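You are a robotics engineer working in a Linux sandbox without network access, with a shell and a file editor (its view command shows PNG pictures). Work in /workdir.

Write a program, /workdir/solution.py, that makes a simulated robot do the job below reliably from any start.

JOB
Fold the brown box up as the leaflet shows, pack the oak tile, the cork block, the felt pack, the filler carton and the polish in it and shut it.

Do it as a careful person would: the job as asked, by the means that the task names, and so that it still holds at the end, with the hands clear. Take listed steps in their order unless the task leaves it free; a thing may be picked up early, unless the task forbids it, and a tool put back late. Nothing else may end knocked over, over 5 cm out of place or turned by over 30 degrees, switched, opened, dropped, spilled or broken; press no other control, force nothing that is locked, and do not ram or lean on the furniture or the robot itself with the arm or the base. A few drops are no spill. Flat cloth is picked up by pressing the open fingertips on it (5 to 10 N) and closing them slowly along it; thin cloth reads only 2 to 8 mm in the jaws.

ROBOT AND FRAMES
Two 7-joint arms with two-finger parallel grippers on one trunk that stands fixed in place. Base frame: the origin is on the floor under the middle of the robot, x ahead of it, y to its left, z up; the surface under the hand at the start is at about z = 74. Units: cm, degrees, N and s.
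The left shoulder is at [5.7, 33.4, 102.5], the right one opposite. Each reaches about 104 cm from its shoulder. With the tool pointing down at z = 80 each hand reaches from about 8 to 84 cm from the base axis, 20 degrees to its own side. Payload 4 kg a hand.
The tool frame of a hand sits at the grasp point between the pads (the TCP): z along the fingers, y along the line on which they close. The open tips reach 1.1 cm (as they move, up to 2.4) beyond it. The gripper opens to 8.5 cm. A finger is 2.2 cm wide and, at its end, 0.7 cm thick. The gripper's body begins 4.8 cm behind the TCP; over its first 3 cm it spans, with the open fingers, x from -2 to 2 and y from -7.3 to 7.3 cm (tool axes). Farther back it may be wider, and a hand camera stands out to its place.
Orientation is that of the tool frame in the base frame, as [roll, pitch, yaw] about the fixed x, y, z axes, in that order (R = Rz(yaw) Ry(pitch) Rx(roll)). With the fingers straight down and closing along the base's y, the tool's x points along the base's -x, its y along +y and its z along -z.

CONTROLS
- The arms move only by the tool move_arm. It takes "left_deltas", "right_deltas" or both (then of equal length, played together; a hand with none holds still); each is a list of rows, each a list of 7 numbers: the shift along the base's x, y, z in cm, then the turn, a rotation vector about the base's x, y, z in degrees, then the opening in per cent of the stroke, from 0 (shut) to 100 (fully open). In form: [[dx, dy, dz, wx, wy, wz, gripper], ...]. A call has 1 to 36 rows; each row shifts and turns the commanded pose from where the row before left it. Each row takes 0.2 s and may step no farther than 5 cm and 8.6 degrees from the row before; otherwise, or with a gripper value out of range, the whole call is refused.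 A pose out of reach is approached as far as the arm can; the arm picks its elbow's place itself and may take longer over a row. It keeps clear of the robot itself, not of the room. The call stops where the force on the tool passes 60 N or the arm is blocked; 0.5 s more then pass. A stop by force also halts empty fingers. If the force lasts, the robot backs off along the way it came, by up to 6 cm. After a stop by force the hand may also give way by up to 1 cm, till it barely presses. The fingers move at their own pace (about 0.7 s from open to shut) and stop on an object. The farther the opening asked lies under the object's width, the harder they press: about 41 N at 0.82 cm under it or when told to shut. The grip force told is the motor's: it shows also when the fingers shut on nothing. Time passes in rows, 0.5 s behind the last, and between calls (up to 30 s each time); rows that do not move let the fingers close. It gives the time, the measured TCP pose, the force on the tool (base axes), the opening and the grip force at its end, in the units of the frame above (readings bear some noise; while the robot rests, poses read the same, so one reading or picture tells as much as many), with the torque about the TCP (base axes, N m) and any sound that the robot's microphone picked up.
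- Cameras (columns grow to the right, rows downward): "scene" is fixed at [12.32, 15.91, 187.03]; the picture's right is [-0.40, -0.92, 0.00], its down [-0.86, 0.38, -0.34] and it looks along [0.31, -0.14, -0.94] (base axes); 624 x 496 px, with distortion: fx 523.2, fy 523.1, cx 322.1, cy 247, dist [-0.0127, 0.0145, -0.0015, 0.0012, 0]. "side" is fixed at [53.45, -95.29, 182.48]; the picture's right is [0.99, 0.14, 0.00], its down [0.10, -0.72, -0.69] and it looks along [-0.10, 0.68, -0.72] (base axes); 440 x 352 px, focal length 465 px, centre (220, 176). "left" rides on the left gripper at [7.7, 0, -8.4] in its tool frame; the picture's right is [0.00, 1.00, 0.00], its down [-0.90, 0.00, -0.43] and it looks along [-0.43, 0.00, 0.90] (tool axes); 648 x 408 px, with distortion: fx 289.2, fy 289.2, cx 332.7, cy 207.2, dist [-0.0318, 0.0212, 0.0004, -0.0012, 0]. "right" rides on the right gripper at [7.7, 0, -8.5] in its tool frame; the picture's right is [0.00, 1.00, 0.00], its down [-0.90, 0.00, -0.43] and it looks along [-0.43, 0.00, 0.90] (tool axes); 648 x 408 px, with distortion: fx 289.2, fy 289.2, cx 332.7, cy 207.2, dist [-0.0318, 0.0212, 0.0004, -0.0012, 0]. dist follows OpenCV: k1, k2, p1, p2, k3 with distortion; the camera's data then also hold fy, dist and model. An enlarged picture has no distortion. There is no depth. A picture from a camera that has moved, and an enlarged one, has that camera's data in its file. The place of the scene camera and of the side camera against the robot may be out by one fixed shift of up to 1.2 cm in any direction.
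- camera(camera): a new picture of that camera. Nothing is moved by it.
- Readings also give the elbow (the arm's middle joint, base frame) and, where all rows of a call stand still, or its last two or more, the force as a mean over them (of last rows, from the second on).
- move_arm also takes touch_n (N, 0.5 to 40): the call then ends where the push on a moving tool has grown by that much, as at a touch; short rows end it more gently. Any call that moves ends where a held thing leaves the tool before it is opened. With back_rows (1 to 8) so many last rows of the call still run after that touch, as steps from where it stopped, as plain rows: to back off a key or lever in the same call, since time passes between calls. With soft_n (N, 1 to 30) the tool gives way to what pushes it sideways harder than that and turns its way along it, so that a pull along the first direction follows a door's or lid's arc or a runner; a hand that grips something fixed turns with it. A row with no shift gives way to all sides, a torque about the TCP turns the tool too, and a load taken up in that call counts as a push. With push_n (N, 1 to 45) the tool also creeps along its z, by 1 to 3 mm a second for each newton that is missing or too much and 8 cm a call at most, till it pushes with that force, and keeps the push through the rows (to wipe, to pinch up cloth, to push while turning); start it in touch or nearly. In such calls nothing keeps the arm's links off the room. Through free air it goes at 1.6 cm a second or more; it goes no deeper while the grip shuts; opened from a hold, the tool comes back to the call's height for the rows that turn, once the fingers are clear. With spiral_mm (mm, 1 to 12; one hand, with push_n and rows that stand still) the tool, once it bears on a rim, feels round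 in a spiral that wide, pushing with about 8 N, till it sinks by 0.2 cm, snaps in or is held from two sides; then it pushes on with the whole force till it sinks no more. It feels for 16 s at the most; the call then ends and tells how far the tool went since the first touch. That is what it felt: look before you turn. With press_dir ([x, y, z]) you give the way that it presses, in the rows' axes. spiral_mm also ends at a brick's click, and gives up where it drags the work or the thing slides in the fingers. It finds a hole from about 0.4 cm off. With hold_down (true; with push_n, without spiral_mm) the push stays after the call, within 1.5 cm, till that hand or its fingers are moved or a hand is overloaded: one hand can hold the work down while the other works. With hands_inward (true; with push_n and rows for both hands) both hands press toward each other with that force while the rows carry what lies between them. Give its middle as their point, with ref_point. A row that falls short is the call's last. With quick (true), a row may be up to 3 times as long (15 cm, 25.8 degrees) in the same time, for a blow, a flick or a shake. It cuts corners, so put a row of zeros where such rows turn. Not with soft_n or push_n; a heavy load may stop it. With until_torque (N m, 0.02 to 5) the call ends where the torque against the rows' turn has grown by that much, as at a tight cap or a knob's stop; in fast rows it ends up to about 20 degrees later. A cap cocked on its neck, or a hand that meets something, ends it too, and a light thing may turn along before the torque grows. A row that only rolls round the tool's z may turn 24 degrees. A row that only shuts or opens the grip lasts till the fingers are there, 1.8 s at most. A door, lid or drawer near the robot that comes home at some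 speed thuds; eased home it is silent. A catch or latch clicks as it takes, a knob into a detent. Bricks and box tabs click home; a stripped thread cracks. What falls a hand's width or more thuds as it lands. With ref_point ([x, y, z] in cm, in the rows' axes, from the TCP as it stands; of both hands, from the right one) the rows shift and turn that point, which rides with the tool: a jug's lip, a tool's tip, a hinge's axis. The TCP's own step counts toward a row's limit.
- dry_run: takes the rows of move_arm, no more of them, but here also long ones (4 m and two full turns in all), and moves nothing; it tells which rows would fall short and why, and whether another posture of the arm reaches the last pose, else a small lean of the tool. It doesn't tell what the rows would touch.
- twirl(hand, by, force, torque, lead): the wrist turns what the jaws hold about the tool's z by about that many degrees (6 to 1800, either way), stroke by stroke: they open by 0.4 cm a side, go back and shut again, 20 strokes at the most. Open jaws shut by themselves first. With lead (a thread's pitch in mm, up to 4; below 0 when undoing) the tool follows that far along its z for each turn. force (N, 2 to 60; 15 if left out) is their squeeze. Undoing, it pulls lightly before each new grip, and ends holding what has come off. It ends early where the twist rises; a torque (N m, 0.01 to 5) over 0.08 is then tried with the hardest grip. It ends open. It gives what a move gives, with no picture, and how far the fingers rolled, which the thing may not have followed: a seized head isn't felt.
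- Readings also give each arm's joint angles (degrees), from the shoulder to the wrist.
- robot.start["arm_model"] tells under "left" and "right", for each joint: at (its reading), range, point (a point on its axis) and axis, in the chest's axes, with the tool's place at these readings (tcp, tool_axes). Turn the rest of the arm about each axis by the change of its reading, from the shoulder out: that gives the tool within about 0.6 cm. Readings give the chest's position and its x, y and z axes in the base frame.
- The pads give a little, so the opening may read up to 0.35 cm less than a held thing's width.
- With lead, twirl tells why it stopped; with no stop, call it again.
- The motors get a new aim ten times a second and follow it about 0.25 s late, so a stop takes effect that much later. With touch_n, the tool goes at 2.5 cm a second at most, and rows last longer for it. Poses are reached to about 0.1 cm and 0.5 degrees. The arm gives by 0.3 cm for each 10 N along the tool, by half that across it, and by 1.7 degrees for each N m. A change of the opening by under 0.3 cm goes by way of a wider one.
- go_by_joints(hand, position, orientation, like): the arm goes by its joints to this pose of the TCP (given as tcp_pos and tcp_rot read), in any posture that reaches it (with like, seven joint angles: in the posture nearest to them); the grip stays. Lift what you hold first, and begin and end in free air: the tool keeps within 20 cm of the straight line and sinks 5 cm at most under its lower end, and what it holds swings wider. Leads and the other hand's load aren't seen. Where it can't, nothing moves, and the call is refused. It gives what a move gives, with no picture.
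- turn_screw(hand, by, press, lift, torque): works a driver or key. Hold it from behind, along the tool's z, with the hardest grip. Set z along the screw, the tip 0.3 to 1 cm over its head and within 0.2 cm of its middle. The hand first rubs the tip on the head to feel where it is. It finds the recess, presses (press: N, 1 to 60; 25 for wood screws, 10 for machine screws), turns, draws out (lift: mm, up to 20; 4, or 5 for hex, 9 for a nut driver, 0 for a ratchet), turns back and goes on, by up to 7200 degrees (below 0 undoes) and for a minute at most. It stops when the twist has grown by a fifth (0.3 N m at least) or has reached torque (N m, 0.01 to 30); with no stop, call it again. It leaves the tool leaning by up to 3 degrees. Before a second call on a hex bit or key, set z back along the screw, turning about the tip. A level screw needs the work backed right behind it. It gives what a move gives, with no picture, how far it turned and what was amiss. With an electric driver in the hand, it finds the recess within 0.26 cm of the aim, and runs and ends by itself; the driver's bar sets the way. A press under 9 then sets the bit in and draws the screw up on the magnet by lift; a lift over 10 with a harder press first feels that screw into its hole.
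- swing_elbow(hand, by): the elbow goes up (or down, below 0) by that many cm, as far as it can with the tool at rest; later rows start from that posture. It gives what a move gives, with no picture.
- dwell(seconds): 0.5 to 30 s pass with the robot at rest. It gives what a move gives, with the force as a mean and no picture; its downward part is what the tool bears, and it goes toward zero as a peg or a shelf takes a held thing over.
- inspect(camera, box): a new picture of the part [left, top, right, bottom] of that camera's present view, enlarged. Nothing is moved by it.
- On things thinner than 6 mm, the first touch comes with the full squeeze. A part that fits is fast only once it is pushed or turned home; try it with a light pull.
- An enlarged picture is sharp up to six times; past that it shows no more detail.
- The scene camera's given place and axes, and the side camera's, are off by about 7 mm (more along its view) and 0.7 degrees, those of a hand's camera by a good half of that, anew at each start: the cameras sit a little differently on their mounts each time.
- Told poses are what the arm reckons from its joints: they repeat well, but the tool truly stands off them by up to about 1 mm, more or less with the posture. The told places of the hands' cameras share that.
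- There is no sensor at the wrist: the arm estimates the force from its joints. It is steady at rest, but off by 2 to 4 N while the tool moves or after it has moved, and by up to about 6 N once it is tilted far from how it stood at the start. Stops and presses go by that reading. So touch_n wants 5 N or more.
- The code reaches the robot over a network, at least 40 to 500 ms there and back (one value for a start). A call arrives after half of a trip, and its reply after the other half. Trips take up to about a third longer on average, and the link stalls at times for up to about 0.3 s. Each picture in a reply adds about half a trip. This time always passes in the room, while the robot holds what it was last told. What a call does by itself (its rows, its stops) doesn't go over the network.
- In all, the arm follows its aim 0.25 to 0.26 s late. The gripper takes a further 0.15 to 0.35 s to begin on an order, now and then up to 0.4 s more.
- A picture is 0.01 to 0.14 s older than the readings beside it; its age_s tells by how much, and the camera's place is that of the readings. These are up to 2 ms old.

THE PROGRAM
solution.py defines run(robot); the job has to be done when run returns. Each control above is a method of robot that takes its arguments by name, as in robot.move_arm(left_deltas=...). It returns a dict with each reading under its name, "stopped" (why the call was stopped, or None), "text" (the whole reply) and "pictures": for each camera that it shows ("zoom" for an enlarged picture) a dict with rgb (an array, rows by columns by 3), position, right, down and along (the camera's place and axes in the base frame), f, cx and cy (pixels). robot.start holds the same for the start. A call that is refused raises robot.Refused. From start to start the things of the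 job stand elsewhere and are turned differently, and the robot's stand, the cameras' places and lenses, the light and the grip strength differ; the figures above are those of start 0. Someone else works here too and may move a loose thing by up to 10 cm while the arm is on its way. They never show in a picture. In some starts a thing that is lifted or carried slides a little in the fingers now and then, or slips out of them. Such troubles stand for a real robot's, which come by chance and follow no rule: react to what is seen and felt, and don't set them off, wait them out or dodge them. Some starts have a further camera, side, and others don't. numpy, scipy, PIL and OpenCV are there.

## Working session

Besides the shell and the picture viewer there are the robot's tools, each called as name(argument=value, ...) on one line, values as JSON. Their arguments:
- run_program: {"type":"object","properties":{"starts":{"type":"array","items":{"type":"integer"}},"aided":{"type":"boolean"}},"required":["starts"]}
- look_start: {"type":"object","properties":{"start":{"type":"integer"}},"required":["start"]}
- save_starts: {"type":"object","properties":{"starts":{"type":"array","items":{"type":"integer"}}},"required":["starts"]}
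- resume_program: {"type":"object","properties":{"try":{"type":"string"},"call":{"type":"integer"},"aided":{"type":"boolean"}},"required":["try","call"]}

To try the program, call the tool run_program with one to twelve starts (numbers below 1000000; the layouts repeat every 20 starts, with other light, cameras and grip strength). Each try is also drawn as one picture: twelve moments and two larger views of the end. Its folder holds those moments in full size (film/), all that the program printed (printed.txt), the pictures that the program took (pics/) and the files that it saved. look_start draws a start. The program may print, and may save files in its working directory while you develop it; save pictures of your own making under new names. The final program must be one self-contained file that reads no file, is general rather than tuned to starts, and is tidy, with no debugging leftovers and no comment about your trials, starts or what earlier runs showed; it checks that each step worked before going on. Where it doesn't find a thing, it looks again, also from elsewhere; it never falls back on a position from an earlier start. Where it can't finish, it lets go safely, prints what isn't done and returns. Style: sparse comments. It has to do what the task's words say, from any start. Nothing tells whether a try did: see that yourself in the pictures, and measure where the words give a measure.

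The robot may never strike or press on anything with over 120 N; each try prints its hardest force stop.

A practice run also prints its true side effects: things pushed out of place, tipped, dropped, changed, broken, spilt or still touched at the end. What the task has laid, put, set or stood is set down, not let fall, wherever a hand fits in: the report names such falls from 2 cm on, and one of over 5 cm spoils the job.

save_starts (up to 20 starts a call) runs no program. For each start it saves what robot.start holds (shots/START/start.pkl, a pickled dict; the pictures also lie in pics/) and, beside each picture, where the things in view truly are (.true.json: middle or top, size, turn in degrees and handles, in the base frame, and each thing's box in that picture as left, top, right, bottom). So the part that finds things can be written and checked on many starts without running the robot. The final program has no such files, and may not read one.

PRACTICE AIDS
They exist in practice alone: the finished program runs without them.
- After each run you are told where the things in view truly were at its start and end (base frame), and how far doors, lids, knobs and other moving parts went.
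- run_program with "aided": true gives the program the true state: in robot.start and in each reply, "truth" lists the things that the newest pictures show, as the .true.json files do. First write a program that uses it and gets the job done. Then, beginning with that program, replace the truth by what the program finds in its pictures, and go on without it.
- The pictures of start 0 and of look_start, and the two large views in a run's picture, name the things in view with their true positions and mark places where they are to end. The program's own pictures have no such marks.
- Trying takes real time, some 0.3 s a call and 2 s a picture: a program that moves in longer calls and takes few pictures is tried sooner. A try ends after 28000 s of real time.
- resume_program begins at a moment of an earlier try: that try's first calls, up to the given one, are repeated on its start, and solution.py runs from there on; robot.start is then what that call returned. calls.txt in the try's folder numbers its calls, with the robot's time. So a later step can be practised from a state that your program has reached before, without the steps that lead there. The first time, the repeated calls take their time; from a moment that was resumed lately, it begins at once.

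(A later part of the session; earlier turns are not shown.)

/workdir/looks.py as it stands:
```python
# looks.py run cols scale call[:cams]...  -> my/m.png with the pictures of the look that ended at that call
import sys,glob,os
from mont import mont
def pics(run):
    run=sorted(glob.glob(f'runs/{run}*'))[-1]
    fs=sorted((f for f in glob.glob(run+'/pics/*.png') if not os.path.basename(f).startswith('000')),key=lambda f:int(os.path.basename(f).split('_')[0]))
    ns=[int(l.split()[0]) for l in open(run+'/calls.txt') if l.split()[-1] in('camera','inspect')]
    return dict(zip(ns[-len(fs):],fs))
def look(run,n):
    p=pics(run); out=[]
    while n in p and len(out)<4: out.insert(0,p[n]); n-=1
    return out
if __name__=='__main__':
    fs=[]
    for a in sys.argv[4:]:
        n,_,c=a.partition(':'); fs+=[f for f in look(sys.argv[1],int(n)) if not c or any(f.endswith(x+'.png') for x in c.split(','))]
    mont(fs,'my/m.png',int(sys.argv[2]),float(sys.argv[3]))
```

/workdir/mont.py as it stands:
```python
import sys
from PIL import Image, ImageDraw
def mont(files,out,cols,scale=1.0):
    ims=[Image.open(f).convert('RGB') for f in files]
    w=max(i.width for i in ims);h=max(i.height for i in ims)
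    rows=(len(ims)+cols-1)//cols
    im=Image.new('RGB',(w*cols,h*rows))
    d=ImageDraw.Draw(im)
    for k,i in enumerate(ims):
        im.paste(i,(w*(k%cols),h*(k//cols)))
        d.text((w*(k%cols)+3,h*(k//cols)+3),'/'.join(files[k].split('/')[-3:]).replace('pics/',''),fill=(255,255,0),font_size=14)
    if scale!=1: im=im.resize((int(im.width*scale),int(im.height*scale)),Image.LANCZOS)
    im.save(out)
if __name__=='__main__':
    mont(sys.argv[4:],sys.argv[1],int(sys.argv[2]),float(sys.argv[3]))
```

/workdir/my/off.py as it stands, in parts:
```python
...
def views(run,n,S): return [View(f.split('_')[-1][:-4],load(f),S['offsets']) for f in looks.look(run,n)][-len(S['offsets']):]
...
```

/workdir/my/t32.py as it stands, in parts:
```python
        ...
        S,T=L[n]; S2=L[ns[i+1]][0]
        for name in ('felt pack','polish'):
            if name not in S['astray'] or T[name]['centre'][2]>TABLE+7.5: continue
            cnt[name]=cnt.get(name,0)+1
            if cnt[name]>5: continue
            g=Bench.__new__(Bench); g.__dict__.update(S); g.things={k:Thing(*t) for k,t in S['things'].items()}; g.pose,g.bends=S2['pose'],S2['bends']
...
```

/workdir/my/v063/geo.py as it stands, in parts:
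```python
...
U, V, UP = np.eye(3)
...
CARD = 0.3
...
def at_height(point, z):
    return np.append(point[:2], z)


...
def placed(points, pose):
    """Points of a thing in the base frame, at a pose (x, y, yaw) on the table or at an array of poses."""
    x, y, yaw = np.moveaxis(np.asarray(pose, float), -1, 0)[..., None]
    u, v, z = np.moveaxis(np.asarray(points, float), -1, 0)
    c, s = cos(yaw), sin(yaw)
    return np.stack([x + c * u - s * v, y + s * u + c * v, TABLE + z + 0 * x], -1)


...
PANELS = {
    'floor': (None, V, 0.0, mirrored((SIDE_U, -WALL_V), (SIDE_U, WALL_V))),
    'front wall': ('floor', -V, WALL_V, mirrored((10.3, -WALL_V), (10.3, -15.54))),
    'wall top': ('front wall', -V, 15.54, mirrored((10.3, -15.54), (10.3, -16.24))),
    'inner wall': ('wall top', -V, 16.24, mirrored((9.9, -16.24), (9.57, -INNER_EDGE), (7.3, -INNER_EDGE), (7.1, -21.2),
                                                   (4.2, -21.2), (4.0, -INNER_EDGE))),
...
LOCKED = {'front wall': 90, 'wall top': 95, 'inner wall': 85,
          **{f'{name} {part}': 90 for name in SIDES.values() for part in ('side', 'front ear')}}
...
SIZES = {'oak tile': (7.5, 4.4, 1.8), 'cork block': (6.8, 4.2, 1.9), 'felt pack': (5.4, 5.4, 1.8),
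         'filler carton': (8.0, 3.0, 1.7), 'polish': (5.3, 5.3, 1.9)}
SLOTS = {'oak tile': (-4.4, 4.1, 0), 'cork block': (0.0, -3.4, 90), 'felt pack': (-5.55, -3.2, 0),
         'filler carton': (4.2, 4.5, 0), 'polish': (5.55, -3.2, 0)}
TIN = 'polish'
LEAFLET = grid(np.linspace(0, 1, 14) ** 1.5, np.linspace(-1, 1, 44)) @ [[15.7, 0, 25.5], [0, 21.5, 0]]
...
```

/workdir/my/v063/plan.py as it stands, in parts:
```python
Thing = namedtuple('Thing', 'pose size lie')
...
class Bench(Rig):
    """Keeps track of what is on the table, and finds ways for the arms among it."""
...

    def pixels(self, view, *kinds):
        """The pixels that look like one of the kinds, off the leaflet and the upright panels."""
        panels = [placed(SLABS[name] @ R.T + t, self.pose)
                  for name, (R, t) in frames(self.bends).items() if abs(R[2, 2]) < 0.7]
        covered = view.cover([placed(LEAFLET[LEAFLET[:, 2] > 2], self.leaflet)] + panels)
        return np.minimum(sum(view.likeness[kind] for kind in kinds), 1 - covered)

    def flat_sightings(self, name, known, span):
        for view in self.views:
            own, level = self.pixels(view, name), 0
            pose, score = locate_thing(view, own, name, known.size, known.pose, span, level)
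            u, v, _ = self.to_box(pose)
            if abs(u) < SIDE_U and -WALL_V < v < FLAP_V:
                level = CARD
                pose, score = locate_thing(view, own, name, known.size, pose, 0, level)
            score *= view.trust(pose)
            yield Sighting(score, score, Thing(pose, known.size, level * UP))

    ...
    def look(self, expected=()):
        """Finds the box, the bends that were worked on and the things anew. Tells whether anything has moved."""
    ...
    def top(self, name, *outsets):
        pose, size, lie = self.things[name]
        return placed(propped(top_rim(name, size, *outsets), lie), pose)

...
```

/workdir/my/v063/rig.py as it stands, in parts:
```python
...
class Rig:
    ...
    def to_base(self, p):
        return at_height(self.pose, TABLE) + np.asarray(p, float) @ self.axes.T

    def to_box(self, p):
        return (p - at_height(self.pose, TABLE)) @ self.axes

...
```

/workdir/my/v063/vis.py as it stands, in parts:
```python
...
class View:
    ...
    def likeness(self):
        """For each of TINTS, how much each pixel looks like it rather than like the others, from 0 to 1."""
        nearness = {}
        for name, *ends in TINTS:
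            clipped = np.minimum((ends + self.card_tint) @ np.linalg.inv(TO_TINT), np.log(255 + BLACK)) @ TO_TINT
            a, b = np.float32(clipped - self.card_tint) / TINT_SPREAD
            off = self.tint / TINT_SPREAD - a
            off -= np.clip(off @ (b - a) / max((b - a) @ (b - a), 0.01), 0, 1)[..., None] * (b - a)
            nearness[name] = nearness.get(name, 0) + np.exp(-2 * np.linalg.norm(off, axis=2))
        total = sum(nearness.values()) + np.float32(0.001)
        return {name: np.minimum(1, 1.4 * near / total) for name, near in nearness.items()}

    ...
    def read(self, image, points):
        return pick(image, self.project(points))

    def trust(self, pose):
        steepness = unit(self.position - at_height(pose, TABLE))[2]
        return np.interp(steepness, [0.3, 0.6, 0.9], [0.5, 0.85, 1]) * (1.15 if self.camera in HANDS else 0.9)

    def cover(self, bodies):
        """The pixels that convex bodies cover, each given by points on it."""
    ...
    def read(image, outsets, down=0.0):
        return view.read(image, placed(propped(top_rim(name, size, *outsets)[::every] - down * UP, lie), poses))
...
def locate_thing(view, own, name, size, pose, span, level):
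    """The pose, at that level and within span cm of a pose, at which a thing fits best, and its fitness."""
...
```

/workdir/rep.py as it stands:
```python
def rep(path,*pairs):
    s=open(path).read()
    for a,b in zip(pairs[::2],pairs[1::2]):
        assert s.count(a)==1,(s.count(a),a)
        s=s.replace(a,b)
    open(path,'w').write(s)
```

View /workdir/my/m.png

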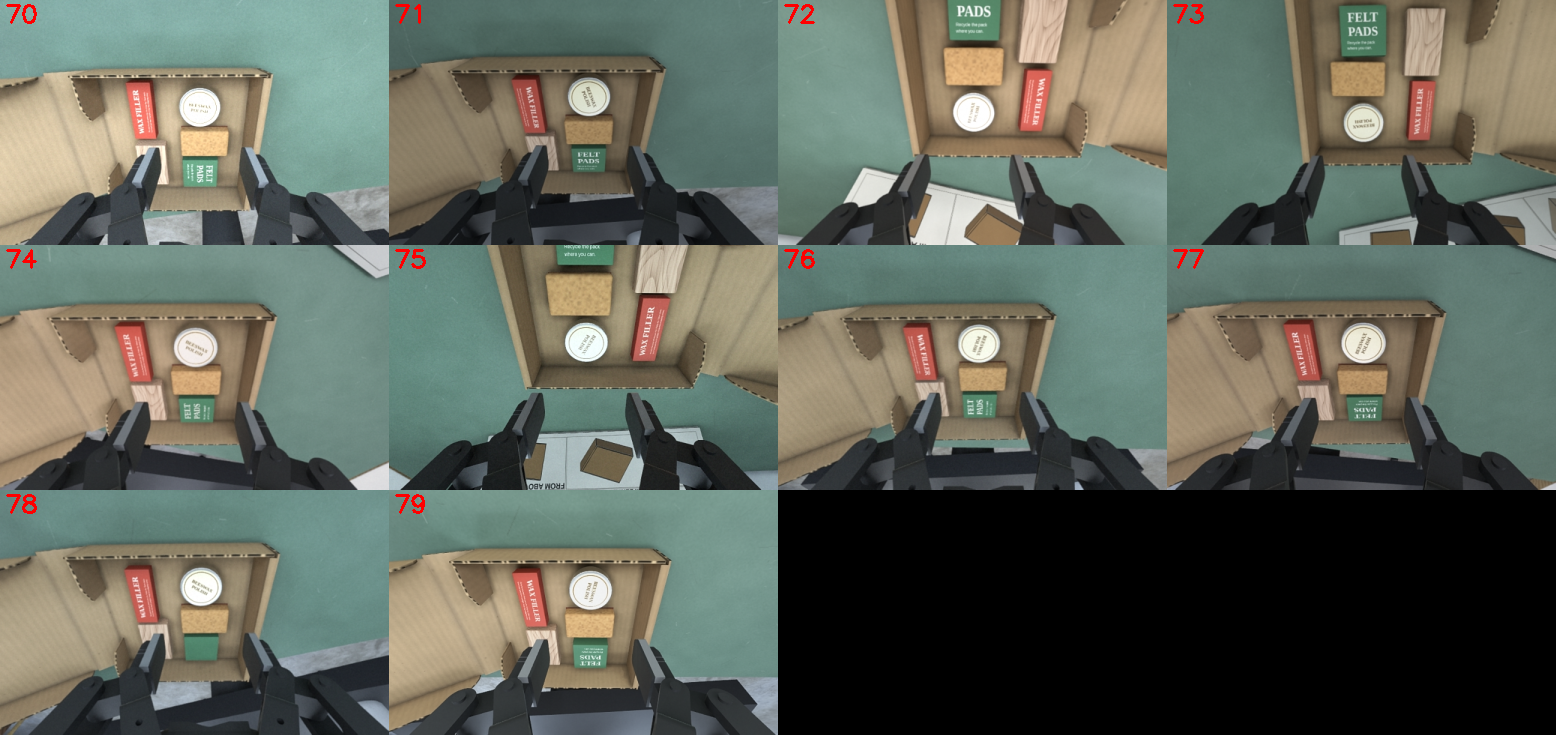

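View /workdir/runs/063_start70/film.png

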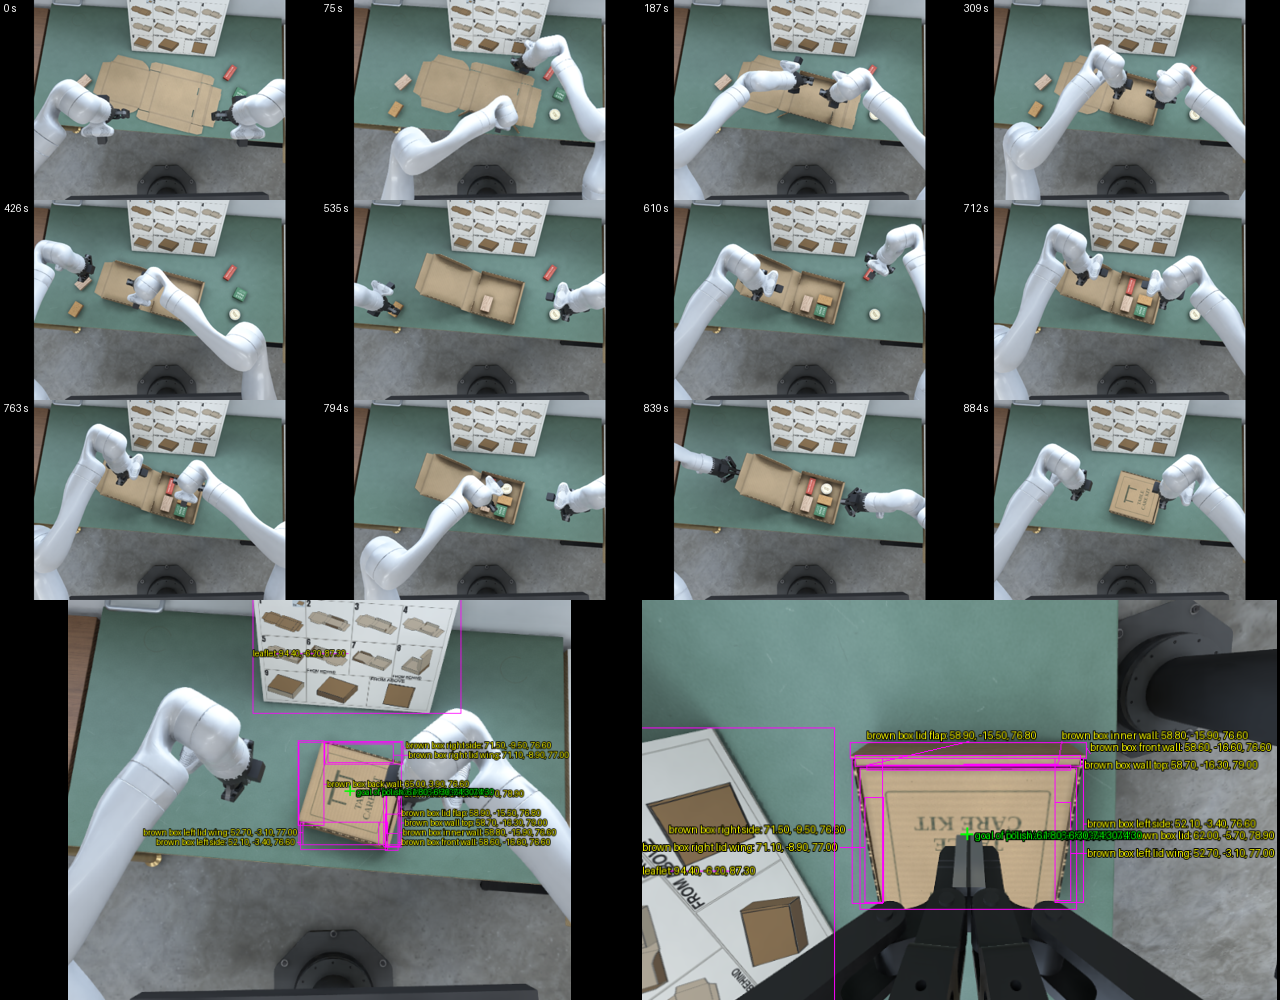

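```bash
cd /workdir && cat runs/063_start70/printed.txt; ls runs/063_start70; awk '{print $1, $2, $4}' runs/063_start70/calls.txt | awk '{ if ($3=="camera") {c=$1; t=$2} else { if (c) printf "L%s@%d ", c, t; c=0} }'; echo
```

```text
Could not lock the front wall: the tabs have not clicked
Could not pack the filler carton: it has slipped from the fingers
Could not pack the polish: it has slipped from the fingers
Could not pack the polish: it is not in its place
The box is folded, packed and shut.
calls.txt
film
film.png
pics
printed.txt
solution.py
L5@7 L10@36 L24@61 L30@70 L45@95 L50@108 L59@126 L64@138 L73@156 L78@167 L87@187 L93@197 L102@216 L108@225 L122@255 L129@266 L152@303 L158@309 L163@315 L184@345 L191@360 L203@385 L208@390 L220@416 L226@425 L237@444 L243@457 L255@485 L261@495 L271@511 L280@522 L286@535 L296@551 L305@561 L311@575 L321@590 L330@601 L335@610 L346@625 L351@631 L356@653 L365@673 L374@684 L379@693 L389@706 L394@712 L400@729 L405@745 L415@763 L424@775 L430@783 L436@794 L442@802 L451@814 L460@824 L466@839 
```

```bash
cd /workdir && python3 looks.py 063_start70 3 0.75 400:right 405:right 415:right 424:right 430:right 436:left
```

```text
(no output)
```

View /workdir/my/m.png

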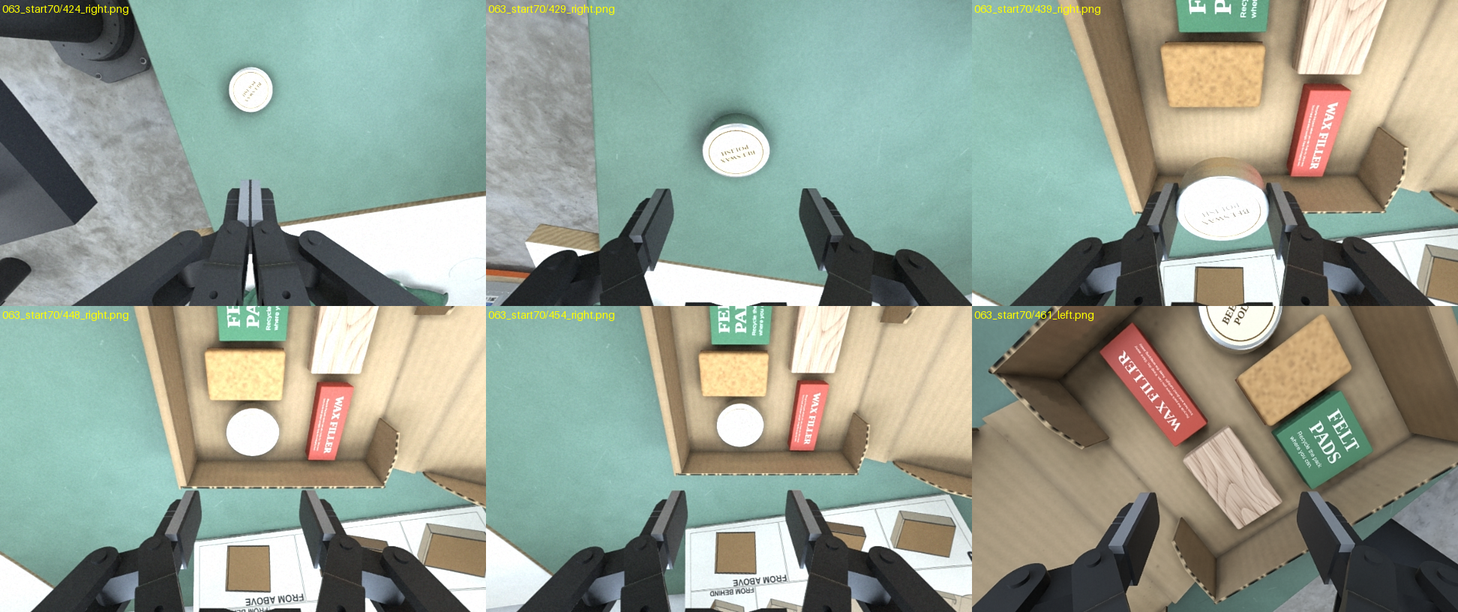

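```bash
cd /workdir && cat > my/t34.py <<'E'
exec(open('my/off.py').read()); exec(open('rig.py').read()+open('plan.py').read())
run='063_start70'
g=Bench.__new__(Bench); g.pose=np.array([61.8,-6.45,-17.]); g.bends={**dict.fromkeys(PANELS,0.),**LOCKED,'near back ear':90,'far back ear':90,'back wall':28,'near wing':92,'far wing':92,'flap':22}; g.leaflet=np.array([86.,-6,-6])
S={'offsets':{c:np.zeros(6) for c in {f.split('_')[-1][:-4] for f in looks.look(run,424)}}}
for n in (424,430):
    g.views=views(run,n,S); known=Thing(at_height(g.to_base(at_height(SLOTS[TIN],0)),-17),SIZES[TIN],CARD*UP)
    for v,s in zip(g.views,g.flat_sightings(TIN,known,13)):
        p,sc=locate_thing(v,g.pixels(v,TIN),TIN,known.size,known.pose,0,CARD)
        print(n,v.camera,round(s.fitness,2),g.to_box(s.thing.pose)[:2].round(1),'| local',round(sc*v.trust(p),2),g.to_box(p)[:2].round(1),v.card_tint.round(2))
v=[v for v in views(run,424,S) if v.camera=='right'][0]
cv2.imwrite('my/m.png',np.hstack([255*v.likeness[k][:260,200:520] for k in ('polish','oak tile','metal','card')]+[255*g.pixels(v,TIN)[:260,200:520]]))
E
python3 my/t34.py
```

```text
424 scene 0.21 [21.4 -7. ] | local 0.06 [ 3.  -2.6] [ 0.03 -0.14  5.05]
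424 right 0.51 [ 5.5 -3.1] | local 0.51 [ 5.5 -3.1] [ 0.08 -0.19  5.49]
424 left 0.09 [ 7.8 12.4] | local 0.0 [ 3.4 -7.3] [ 0.09 -0.18  4.94]
424 side 0.2 [ 15.4 -13.9] | local 0.24 [ 8.  -3.9] [ 0.09 -0.18  5.05]
430 scene 0.12 [ 20.1 -12.9] | local 0.07 [ 3.2 -2.5] [ 0.03 -0.14  5.06]
430 right 0.68 [-3.   4.3] | local 0.55 [ 5.6 -3.1] [ 0.08 -0.19  5.43]
430 left 0.13 [ 8.6 13.7] | local 0.0 [ 3.4 -7.3] [ 0.09 -0.18  4.96]
430 side 0.2 [ 15.4 -13.9] | local 0.23 [ 8.  -3.9] [ 0.09 -0.18  5.05][ WARN:0@2.089] global loadsave.cpp:1063 imwrite_ Unsupported depth image for selected encoder is fallbacked to CV_8U.
```

View /workdir/my/m.png

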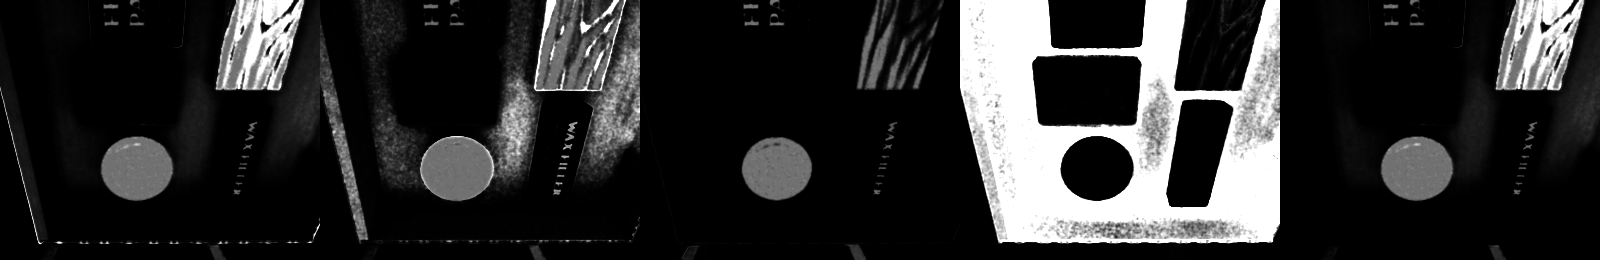

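```bash
cd /workdir && cat my/t17.py && cat > my/e72.py <<'E'
from rep import rep
rep('vis.py',"total = sum(nearness.values()) + np.float32(0.001)","total = np.sort(list(nearness.values()), 0)[-2:].sum(0) + np.float32(0.001)")
rep('plan.py','''    def pixels(self, view, *kinds):
        """The pixels that look like one of the kinds, off the leaflet and the upright panels."""''','''    def pixels(self, view, *kinds, off=()):
        """The pixels that look like one of the kinds, off the leaflet, the upright panels and the given things."""''',
"self.leaflet)] + panels)","self.leaflet)] + panels + [self.top(name, 0) for name in off])",
"own, level = self.pixels(view, name), 0","own, level = self.pixels(view, name, off=set(self.things) - {name}), 0")
E
PYTHONPATH=. python3 my/e72.py; awk 'length>125{print FILENAME": "FNR}' geo.py vis.py plan.py job.py rig.py; nproc
```

```text
# t17.py srcdir glob every: regression of find_thing on saved looks
exec(open('my/off.py').read()); src=sys.argv[1]
exec(''.join(open(f'{src}/{f}.py').read() for f in('geo','vis','rig','plan')))
res={}; bad=[]
for d in sorted(glob.glob(sys.argv[2])):
    run=d[5:]; L=all_looks(run); ns=sorted(L); k13=stepcalls(run).get(13,1e9)
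    for i in range(1,len(ns)-1):
        n=ns[i]
        if i%(int(sys.argv[3]) if n>k13 else 9): continue
        S,T=L[n]; S2=L[ns[i+1]][0]; g=Bench.__new__(Bench); g.__dict__.update(S); g.pose,g.bends=S2['pose'],S2['bends']; g.astray=set(); g.never_seen=set(); g.views=views(run,n,S); g.former_views=[]; g.things={k:Thing(t[0],SIZES[k],t[2]*(UP if src=="." else 1)) for k,t in g.things.items()}
        for name in list(g.things):
            g.find_thing(name); t=T[name]; inside=np.abs(g.to_box(t['centre'])[:2]).max()<10
            e=np.linalg.norm(g.things[name].pose[:2]-t['centre'][:2]) if name in g.in_sight else np.nan
            res.setdefault((name,bool(inside)),[]).append(e)
            if e>1.2: bad.append(f'{run[9:]}#{n}{name[:3]}{"I"*int(inside)}{e:.1f}')
for k,e in sorted(res.items()):
    e=np.array(e); print(k,len(e),'unseen',np.isnan(e).sum(),'med',np.nanmedian(e).round(2),'p95',np.nanpercentile(e,95).round(2))
print(*bad)
plan.py: 44
2
```

```bash
cd /workdir && cat > my/e73.py <<'E'
from rep import rep
rep('plan.py','''        covered = view.cover([placed(LEAFLET[LEAFLET[:, 2] > 2], self.leaflet)] + panels + [self.top(name, 0) for name in off])
''','''        things = [self.top(name, 0) for name in off]
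        covered = view.cover([placed(LEAFLET[LEAFLET[:, 2] > 2], self.leaflet)] + panels + things)
''')
rep('my/t17.py','res={}; bad=[]','''res={}; bad=[]
import os; G=float(os.environ.get('GAIN',1)); _l=load
def load(f): p=_l(f); p['rgb']=np.clip(np.asarray(p['rgb'])*G,0,255).astype(np.uint8); return p''','t[2]*(UP if src=="." else 1)','t[2]*UP')
E
PYTHONPATH=. python3 my/e73.py; export OMP_NUM_THREADS=1 OPENBLAS_NUM_THREADS=1; for G in 1 1.25; do GAIN=$G python3 my/t17.py my/v063 'runs/054_*' 1 > my/a.txt & GAIN=$G python3 my/t17.py . 'runs/054_*' 1 > my/b.txt; wait; paste my/a.txt my/b.txt | sed "s/\t([^)]*)/  |/"; done
```

```text
('cork block', False) 26 unseen 3 med 0.42 p95 0.53  | 26 unseen 3 med 0.42 p95 0.53
('cork block', True) 41 unseen 0 med 0.1 p95 0.23  | 41 unseen 0 med 0.1 p95 0.23
('felt pack', False) 39 unseen 2 med 0.08 p95 0.17  | 39 unseen 2 med 0.08 p95 0.16
('felt pack', True) 28 unseen 0 med 0.09 p95 0.8  | 28 unseen 0 med 0.09 p95 0.8
('filler carton', False) 51 unseen 5 med 0.17 p95 0.37  | 51 unseen 5 med 0.17 p95 0.37
('filler carton', True) 16 unseen 0 med 0.16 p95 0.26  | 16 unseen 0 med 0.16 p95 0.26
('oak tile', False) 14 unseen 0 med 0.22 p95 0.39  | 14 unseen 0 med 0.19 p95 0.39
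('oak tile', True) 53 unseen 0 med 0.12 p95 0.2  | 53 unseen 0 med 0.12 p95 0.2
('polish', False) 63 unseen 6 med 0.14 p95 0.3  | 63 unseen 6 med 0.14 p95 0.3
('polish', True) 4 unseen 0 med 0.12 p95 0.14  | 4 unseen 0 med 0.11 p95 0.16
54#348felI1.3	54#348felI1.3
('cork block', False) 26 unseen 3 med 0.39 p95 0.49  | 26 unseen 3 med 0.39 p95 0.49
('cork block', True) 41 unseen 1 med 0.1 p95 0.21  | 41 unseen 1 med 0.1 p95 0.21
('felt pack', False) 39 unseen 2 med 0.07 p95 0.17  | 39 unseen 2 med 0.06 p95 0.17
('felt pack', True) 28 unseen 0 med 0.1 p95 0.8  | 28 unseen 0 med 0.1 p95 0.8
('filler carton', False) 51 unseen 7 med 0.15 p95 0.22  | 51 unseen 7 med 0.15 p95 0.22
('filler carton', True) 16 unseen 0 med 0.16 p95 0.27  | 16 unseen 0 med 0.16 p95 0.27
('oak tile', False) 14 unseen 1 med 0.18 p95 0.43  | 14 unseen 1 med 0.15 p95 0.43
('oak tile', True) 53 unseen 1 med 0.12 p95 0.23  | 53 unseen 0 med 0.11 p95 0.23
('polish', False) 63 unseen 6 med 0.15 p95 0.32  | 63 unseen 6 med 0.14 p95 0.32
('polish', True) 4 unseen 0 med 0.1 p95 0.15  | 4 unseen 0 med 0.1 p95 0.16
54#348felI1.3	54#348felI1.3
```

```bash
cd /workdir && export OMP_NUM_THREADS=1 OPENBLAS_NUM_THREADS=1; sed -i "s/^for n in (424,430):/g.things={k:Thing(at_height(g.to_base(at_height(SLOTS[k],0)),-17+SLOTS[k][2]),SIZES[k],CARD*UP) for k in SIZES}\nfor n in (424,430):/" my/t34.py; python3 my/t34.py 2>&1 | grep right; sed -i "s/for name in ('felt pack','polish'):/for name in SIZES:/; s/cnt\[name\]>5/cnt[name]>2/" my/t32.py; python3 my/t32.py 061_start1000 061_start1001 061_start1003 061_start1006 061_start1008 > my/a.txt & python3 my/t32.py 061_start1010 061_start1017 059_start1002 059_start1011 059_start1016 > my/b.txt; wait; cat my/a.txt my/b.txt | wc -l; cat my/a.txt my/b.txt | grep -v "^[^|]* e0\.[0-7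] |"
```

```text
424 right 0.79 [ 5.5 -3.1] | local 0.79 [ 5.5 -3.1] [ 0.08 -0.19  5.49]
430 right 0.78 [ 5.5 -3.1] | local 0.78 [ 5.5 -3.1] [ 0.08 -0.19  5.43]
100
061 1001 333 felt t0 NONE | h5.4 f0.12 m0.30 e45.4
061 1003 223 oak  t0 NONE | h1.8 f0.66 m1.53 e0.2
061 1006 286 cork t0 NONE | 
061 1008 274 cork t0 NONE | 
061 1008 409 poli t0 NONE | h1.9 f0.56 m1.89 e0.2
061 1010 351 felt t0 NONE | h1.8 f0.58 m2.19 e0.4
061 1010 398 fill t48 NONE | h1.7 f0.52 m1.34 e0.7
061 1010 402 fill t48 NONE | h1.7 f0.49 m1.07 e0.5
061 1017 289 cork t0 NONE | h1.9 f0.32 m1.06 e0.8
061 1017 293 cork t0 NONE | h1.9 f0.58 m0.85 e1.3
059 1011 226 oak  t24 NONE | 
059 1011 429 poli t0 NONE | h1.9 f0.11 m2.27 e69.1
059 1016 429 poli t0 h1.9 f0.73 m0.83 e1.1 | 
```

```bash
cd /workdir && awk '{print $1, $2, $4}' runs/063_start71/calls.txt | awk '{ if ($3=="camera") {c=$1; t=$2} else { if (c>250) printf "L%s@%d ", c, t; c=0} }'; echo; python3 looks.py 063_start70 3 0.75 129:left 152:left 152:right 158:right 163:left 184:right
```

```text
L259@566 L268@579 L273@589 L283@608 L292@622 L297@633 L308@651 L314@662 L319@682 L325@706 L335@734 L344@747 L349@758 L358@774 L367@788 L373@805 
```

View /workdir/my/m.png

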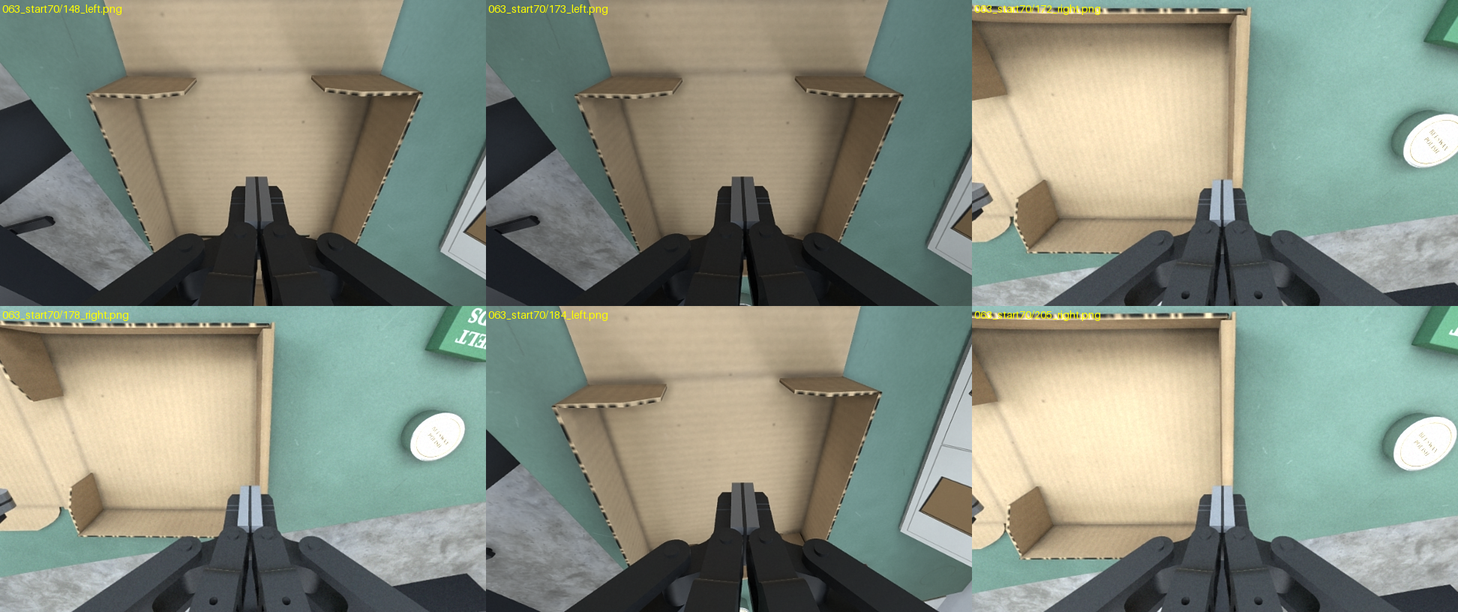

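```bash
cd /workdir && python3 looks.py 063_start71 2 0.75 297:right 308:right 319:right 325:right; sed -n 297,308p runs/063_start71/calls.txt | tr '\n' ';'
```

```text
297 633.4 s camera;298 637.8 s move_arm;299 639.7 s move_arm;300 641.7 s move_arm;301 644.2 s move_arm;302 645.4 s move_arm;303 647.0 s move_arm;304 649.1 s move_arm;305 649.4 s camera;306 650.0 s camera;307 650.5 s camera;308 651.1 s camera;
```

View /workdir/my/m.png

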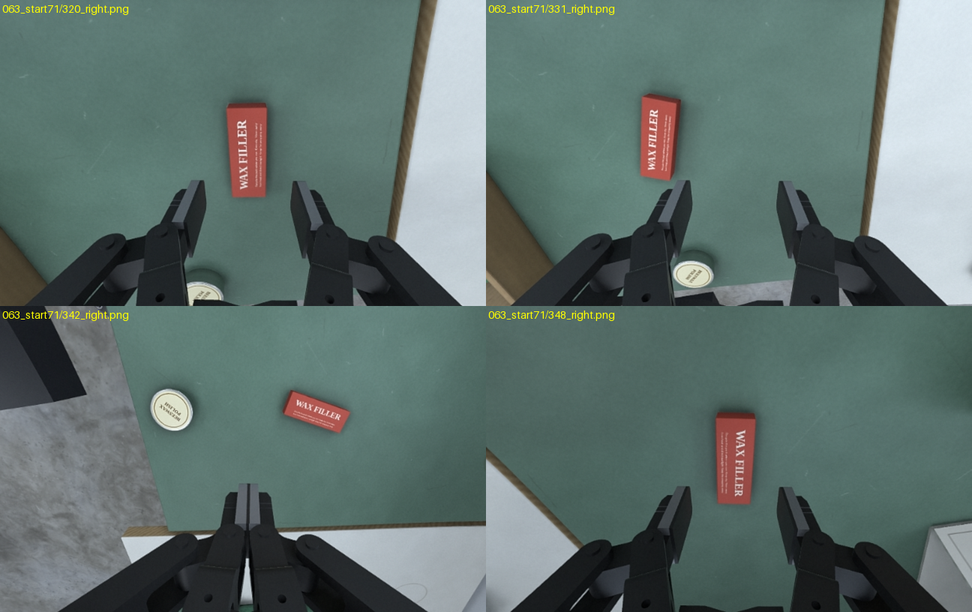

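```bash
cd /workdir && sh fall.sh 200 3 && python3 mk.py final && mkdir -p my/v064 && cp geo.py vis.py rig.py plan.py job.py solution.py my/v064/ && tail -3 solution.py
```

```text
     20 DONE
4 5 LEAF 0.4
5 0 BIGJOINT 86
5 4 l c25 [-16.1,-12.4,6]A(180;4,-8) sw32 r9.0 + r c19 [6,-3,9]A(-0;8,-16) sw52 r0.5 gap1.7
            return
        del steps[title]
    print('The box is folded, packed and shut.')
```

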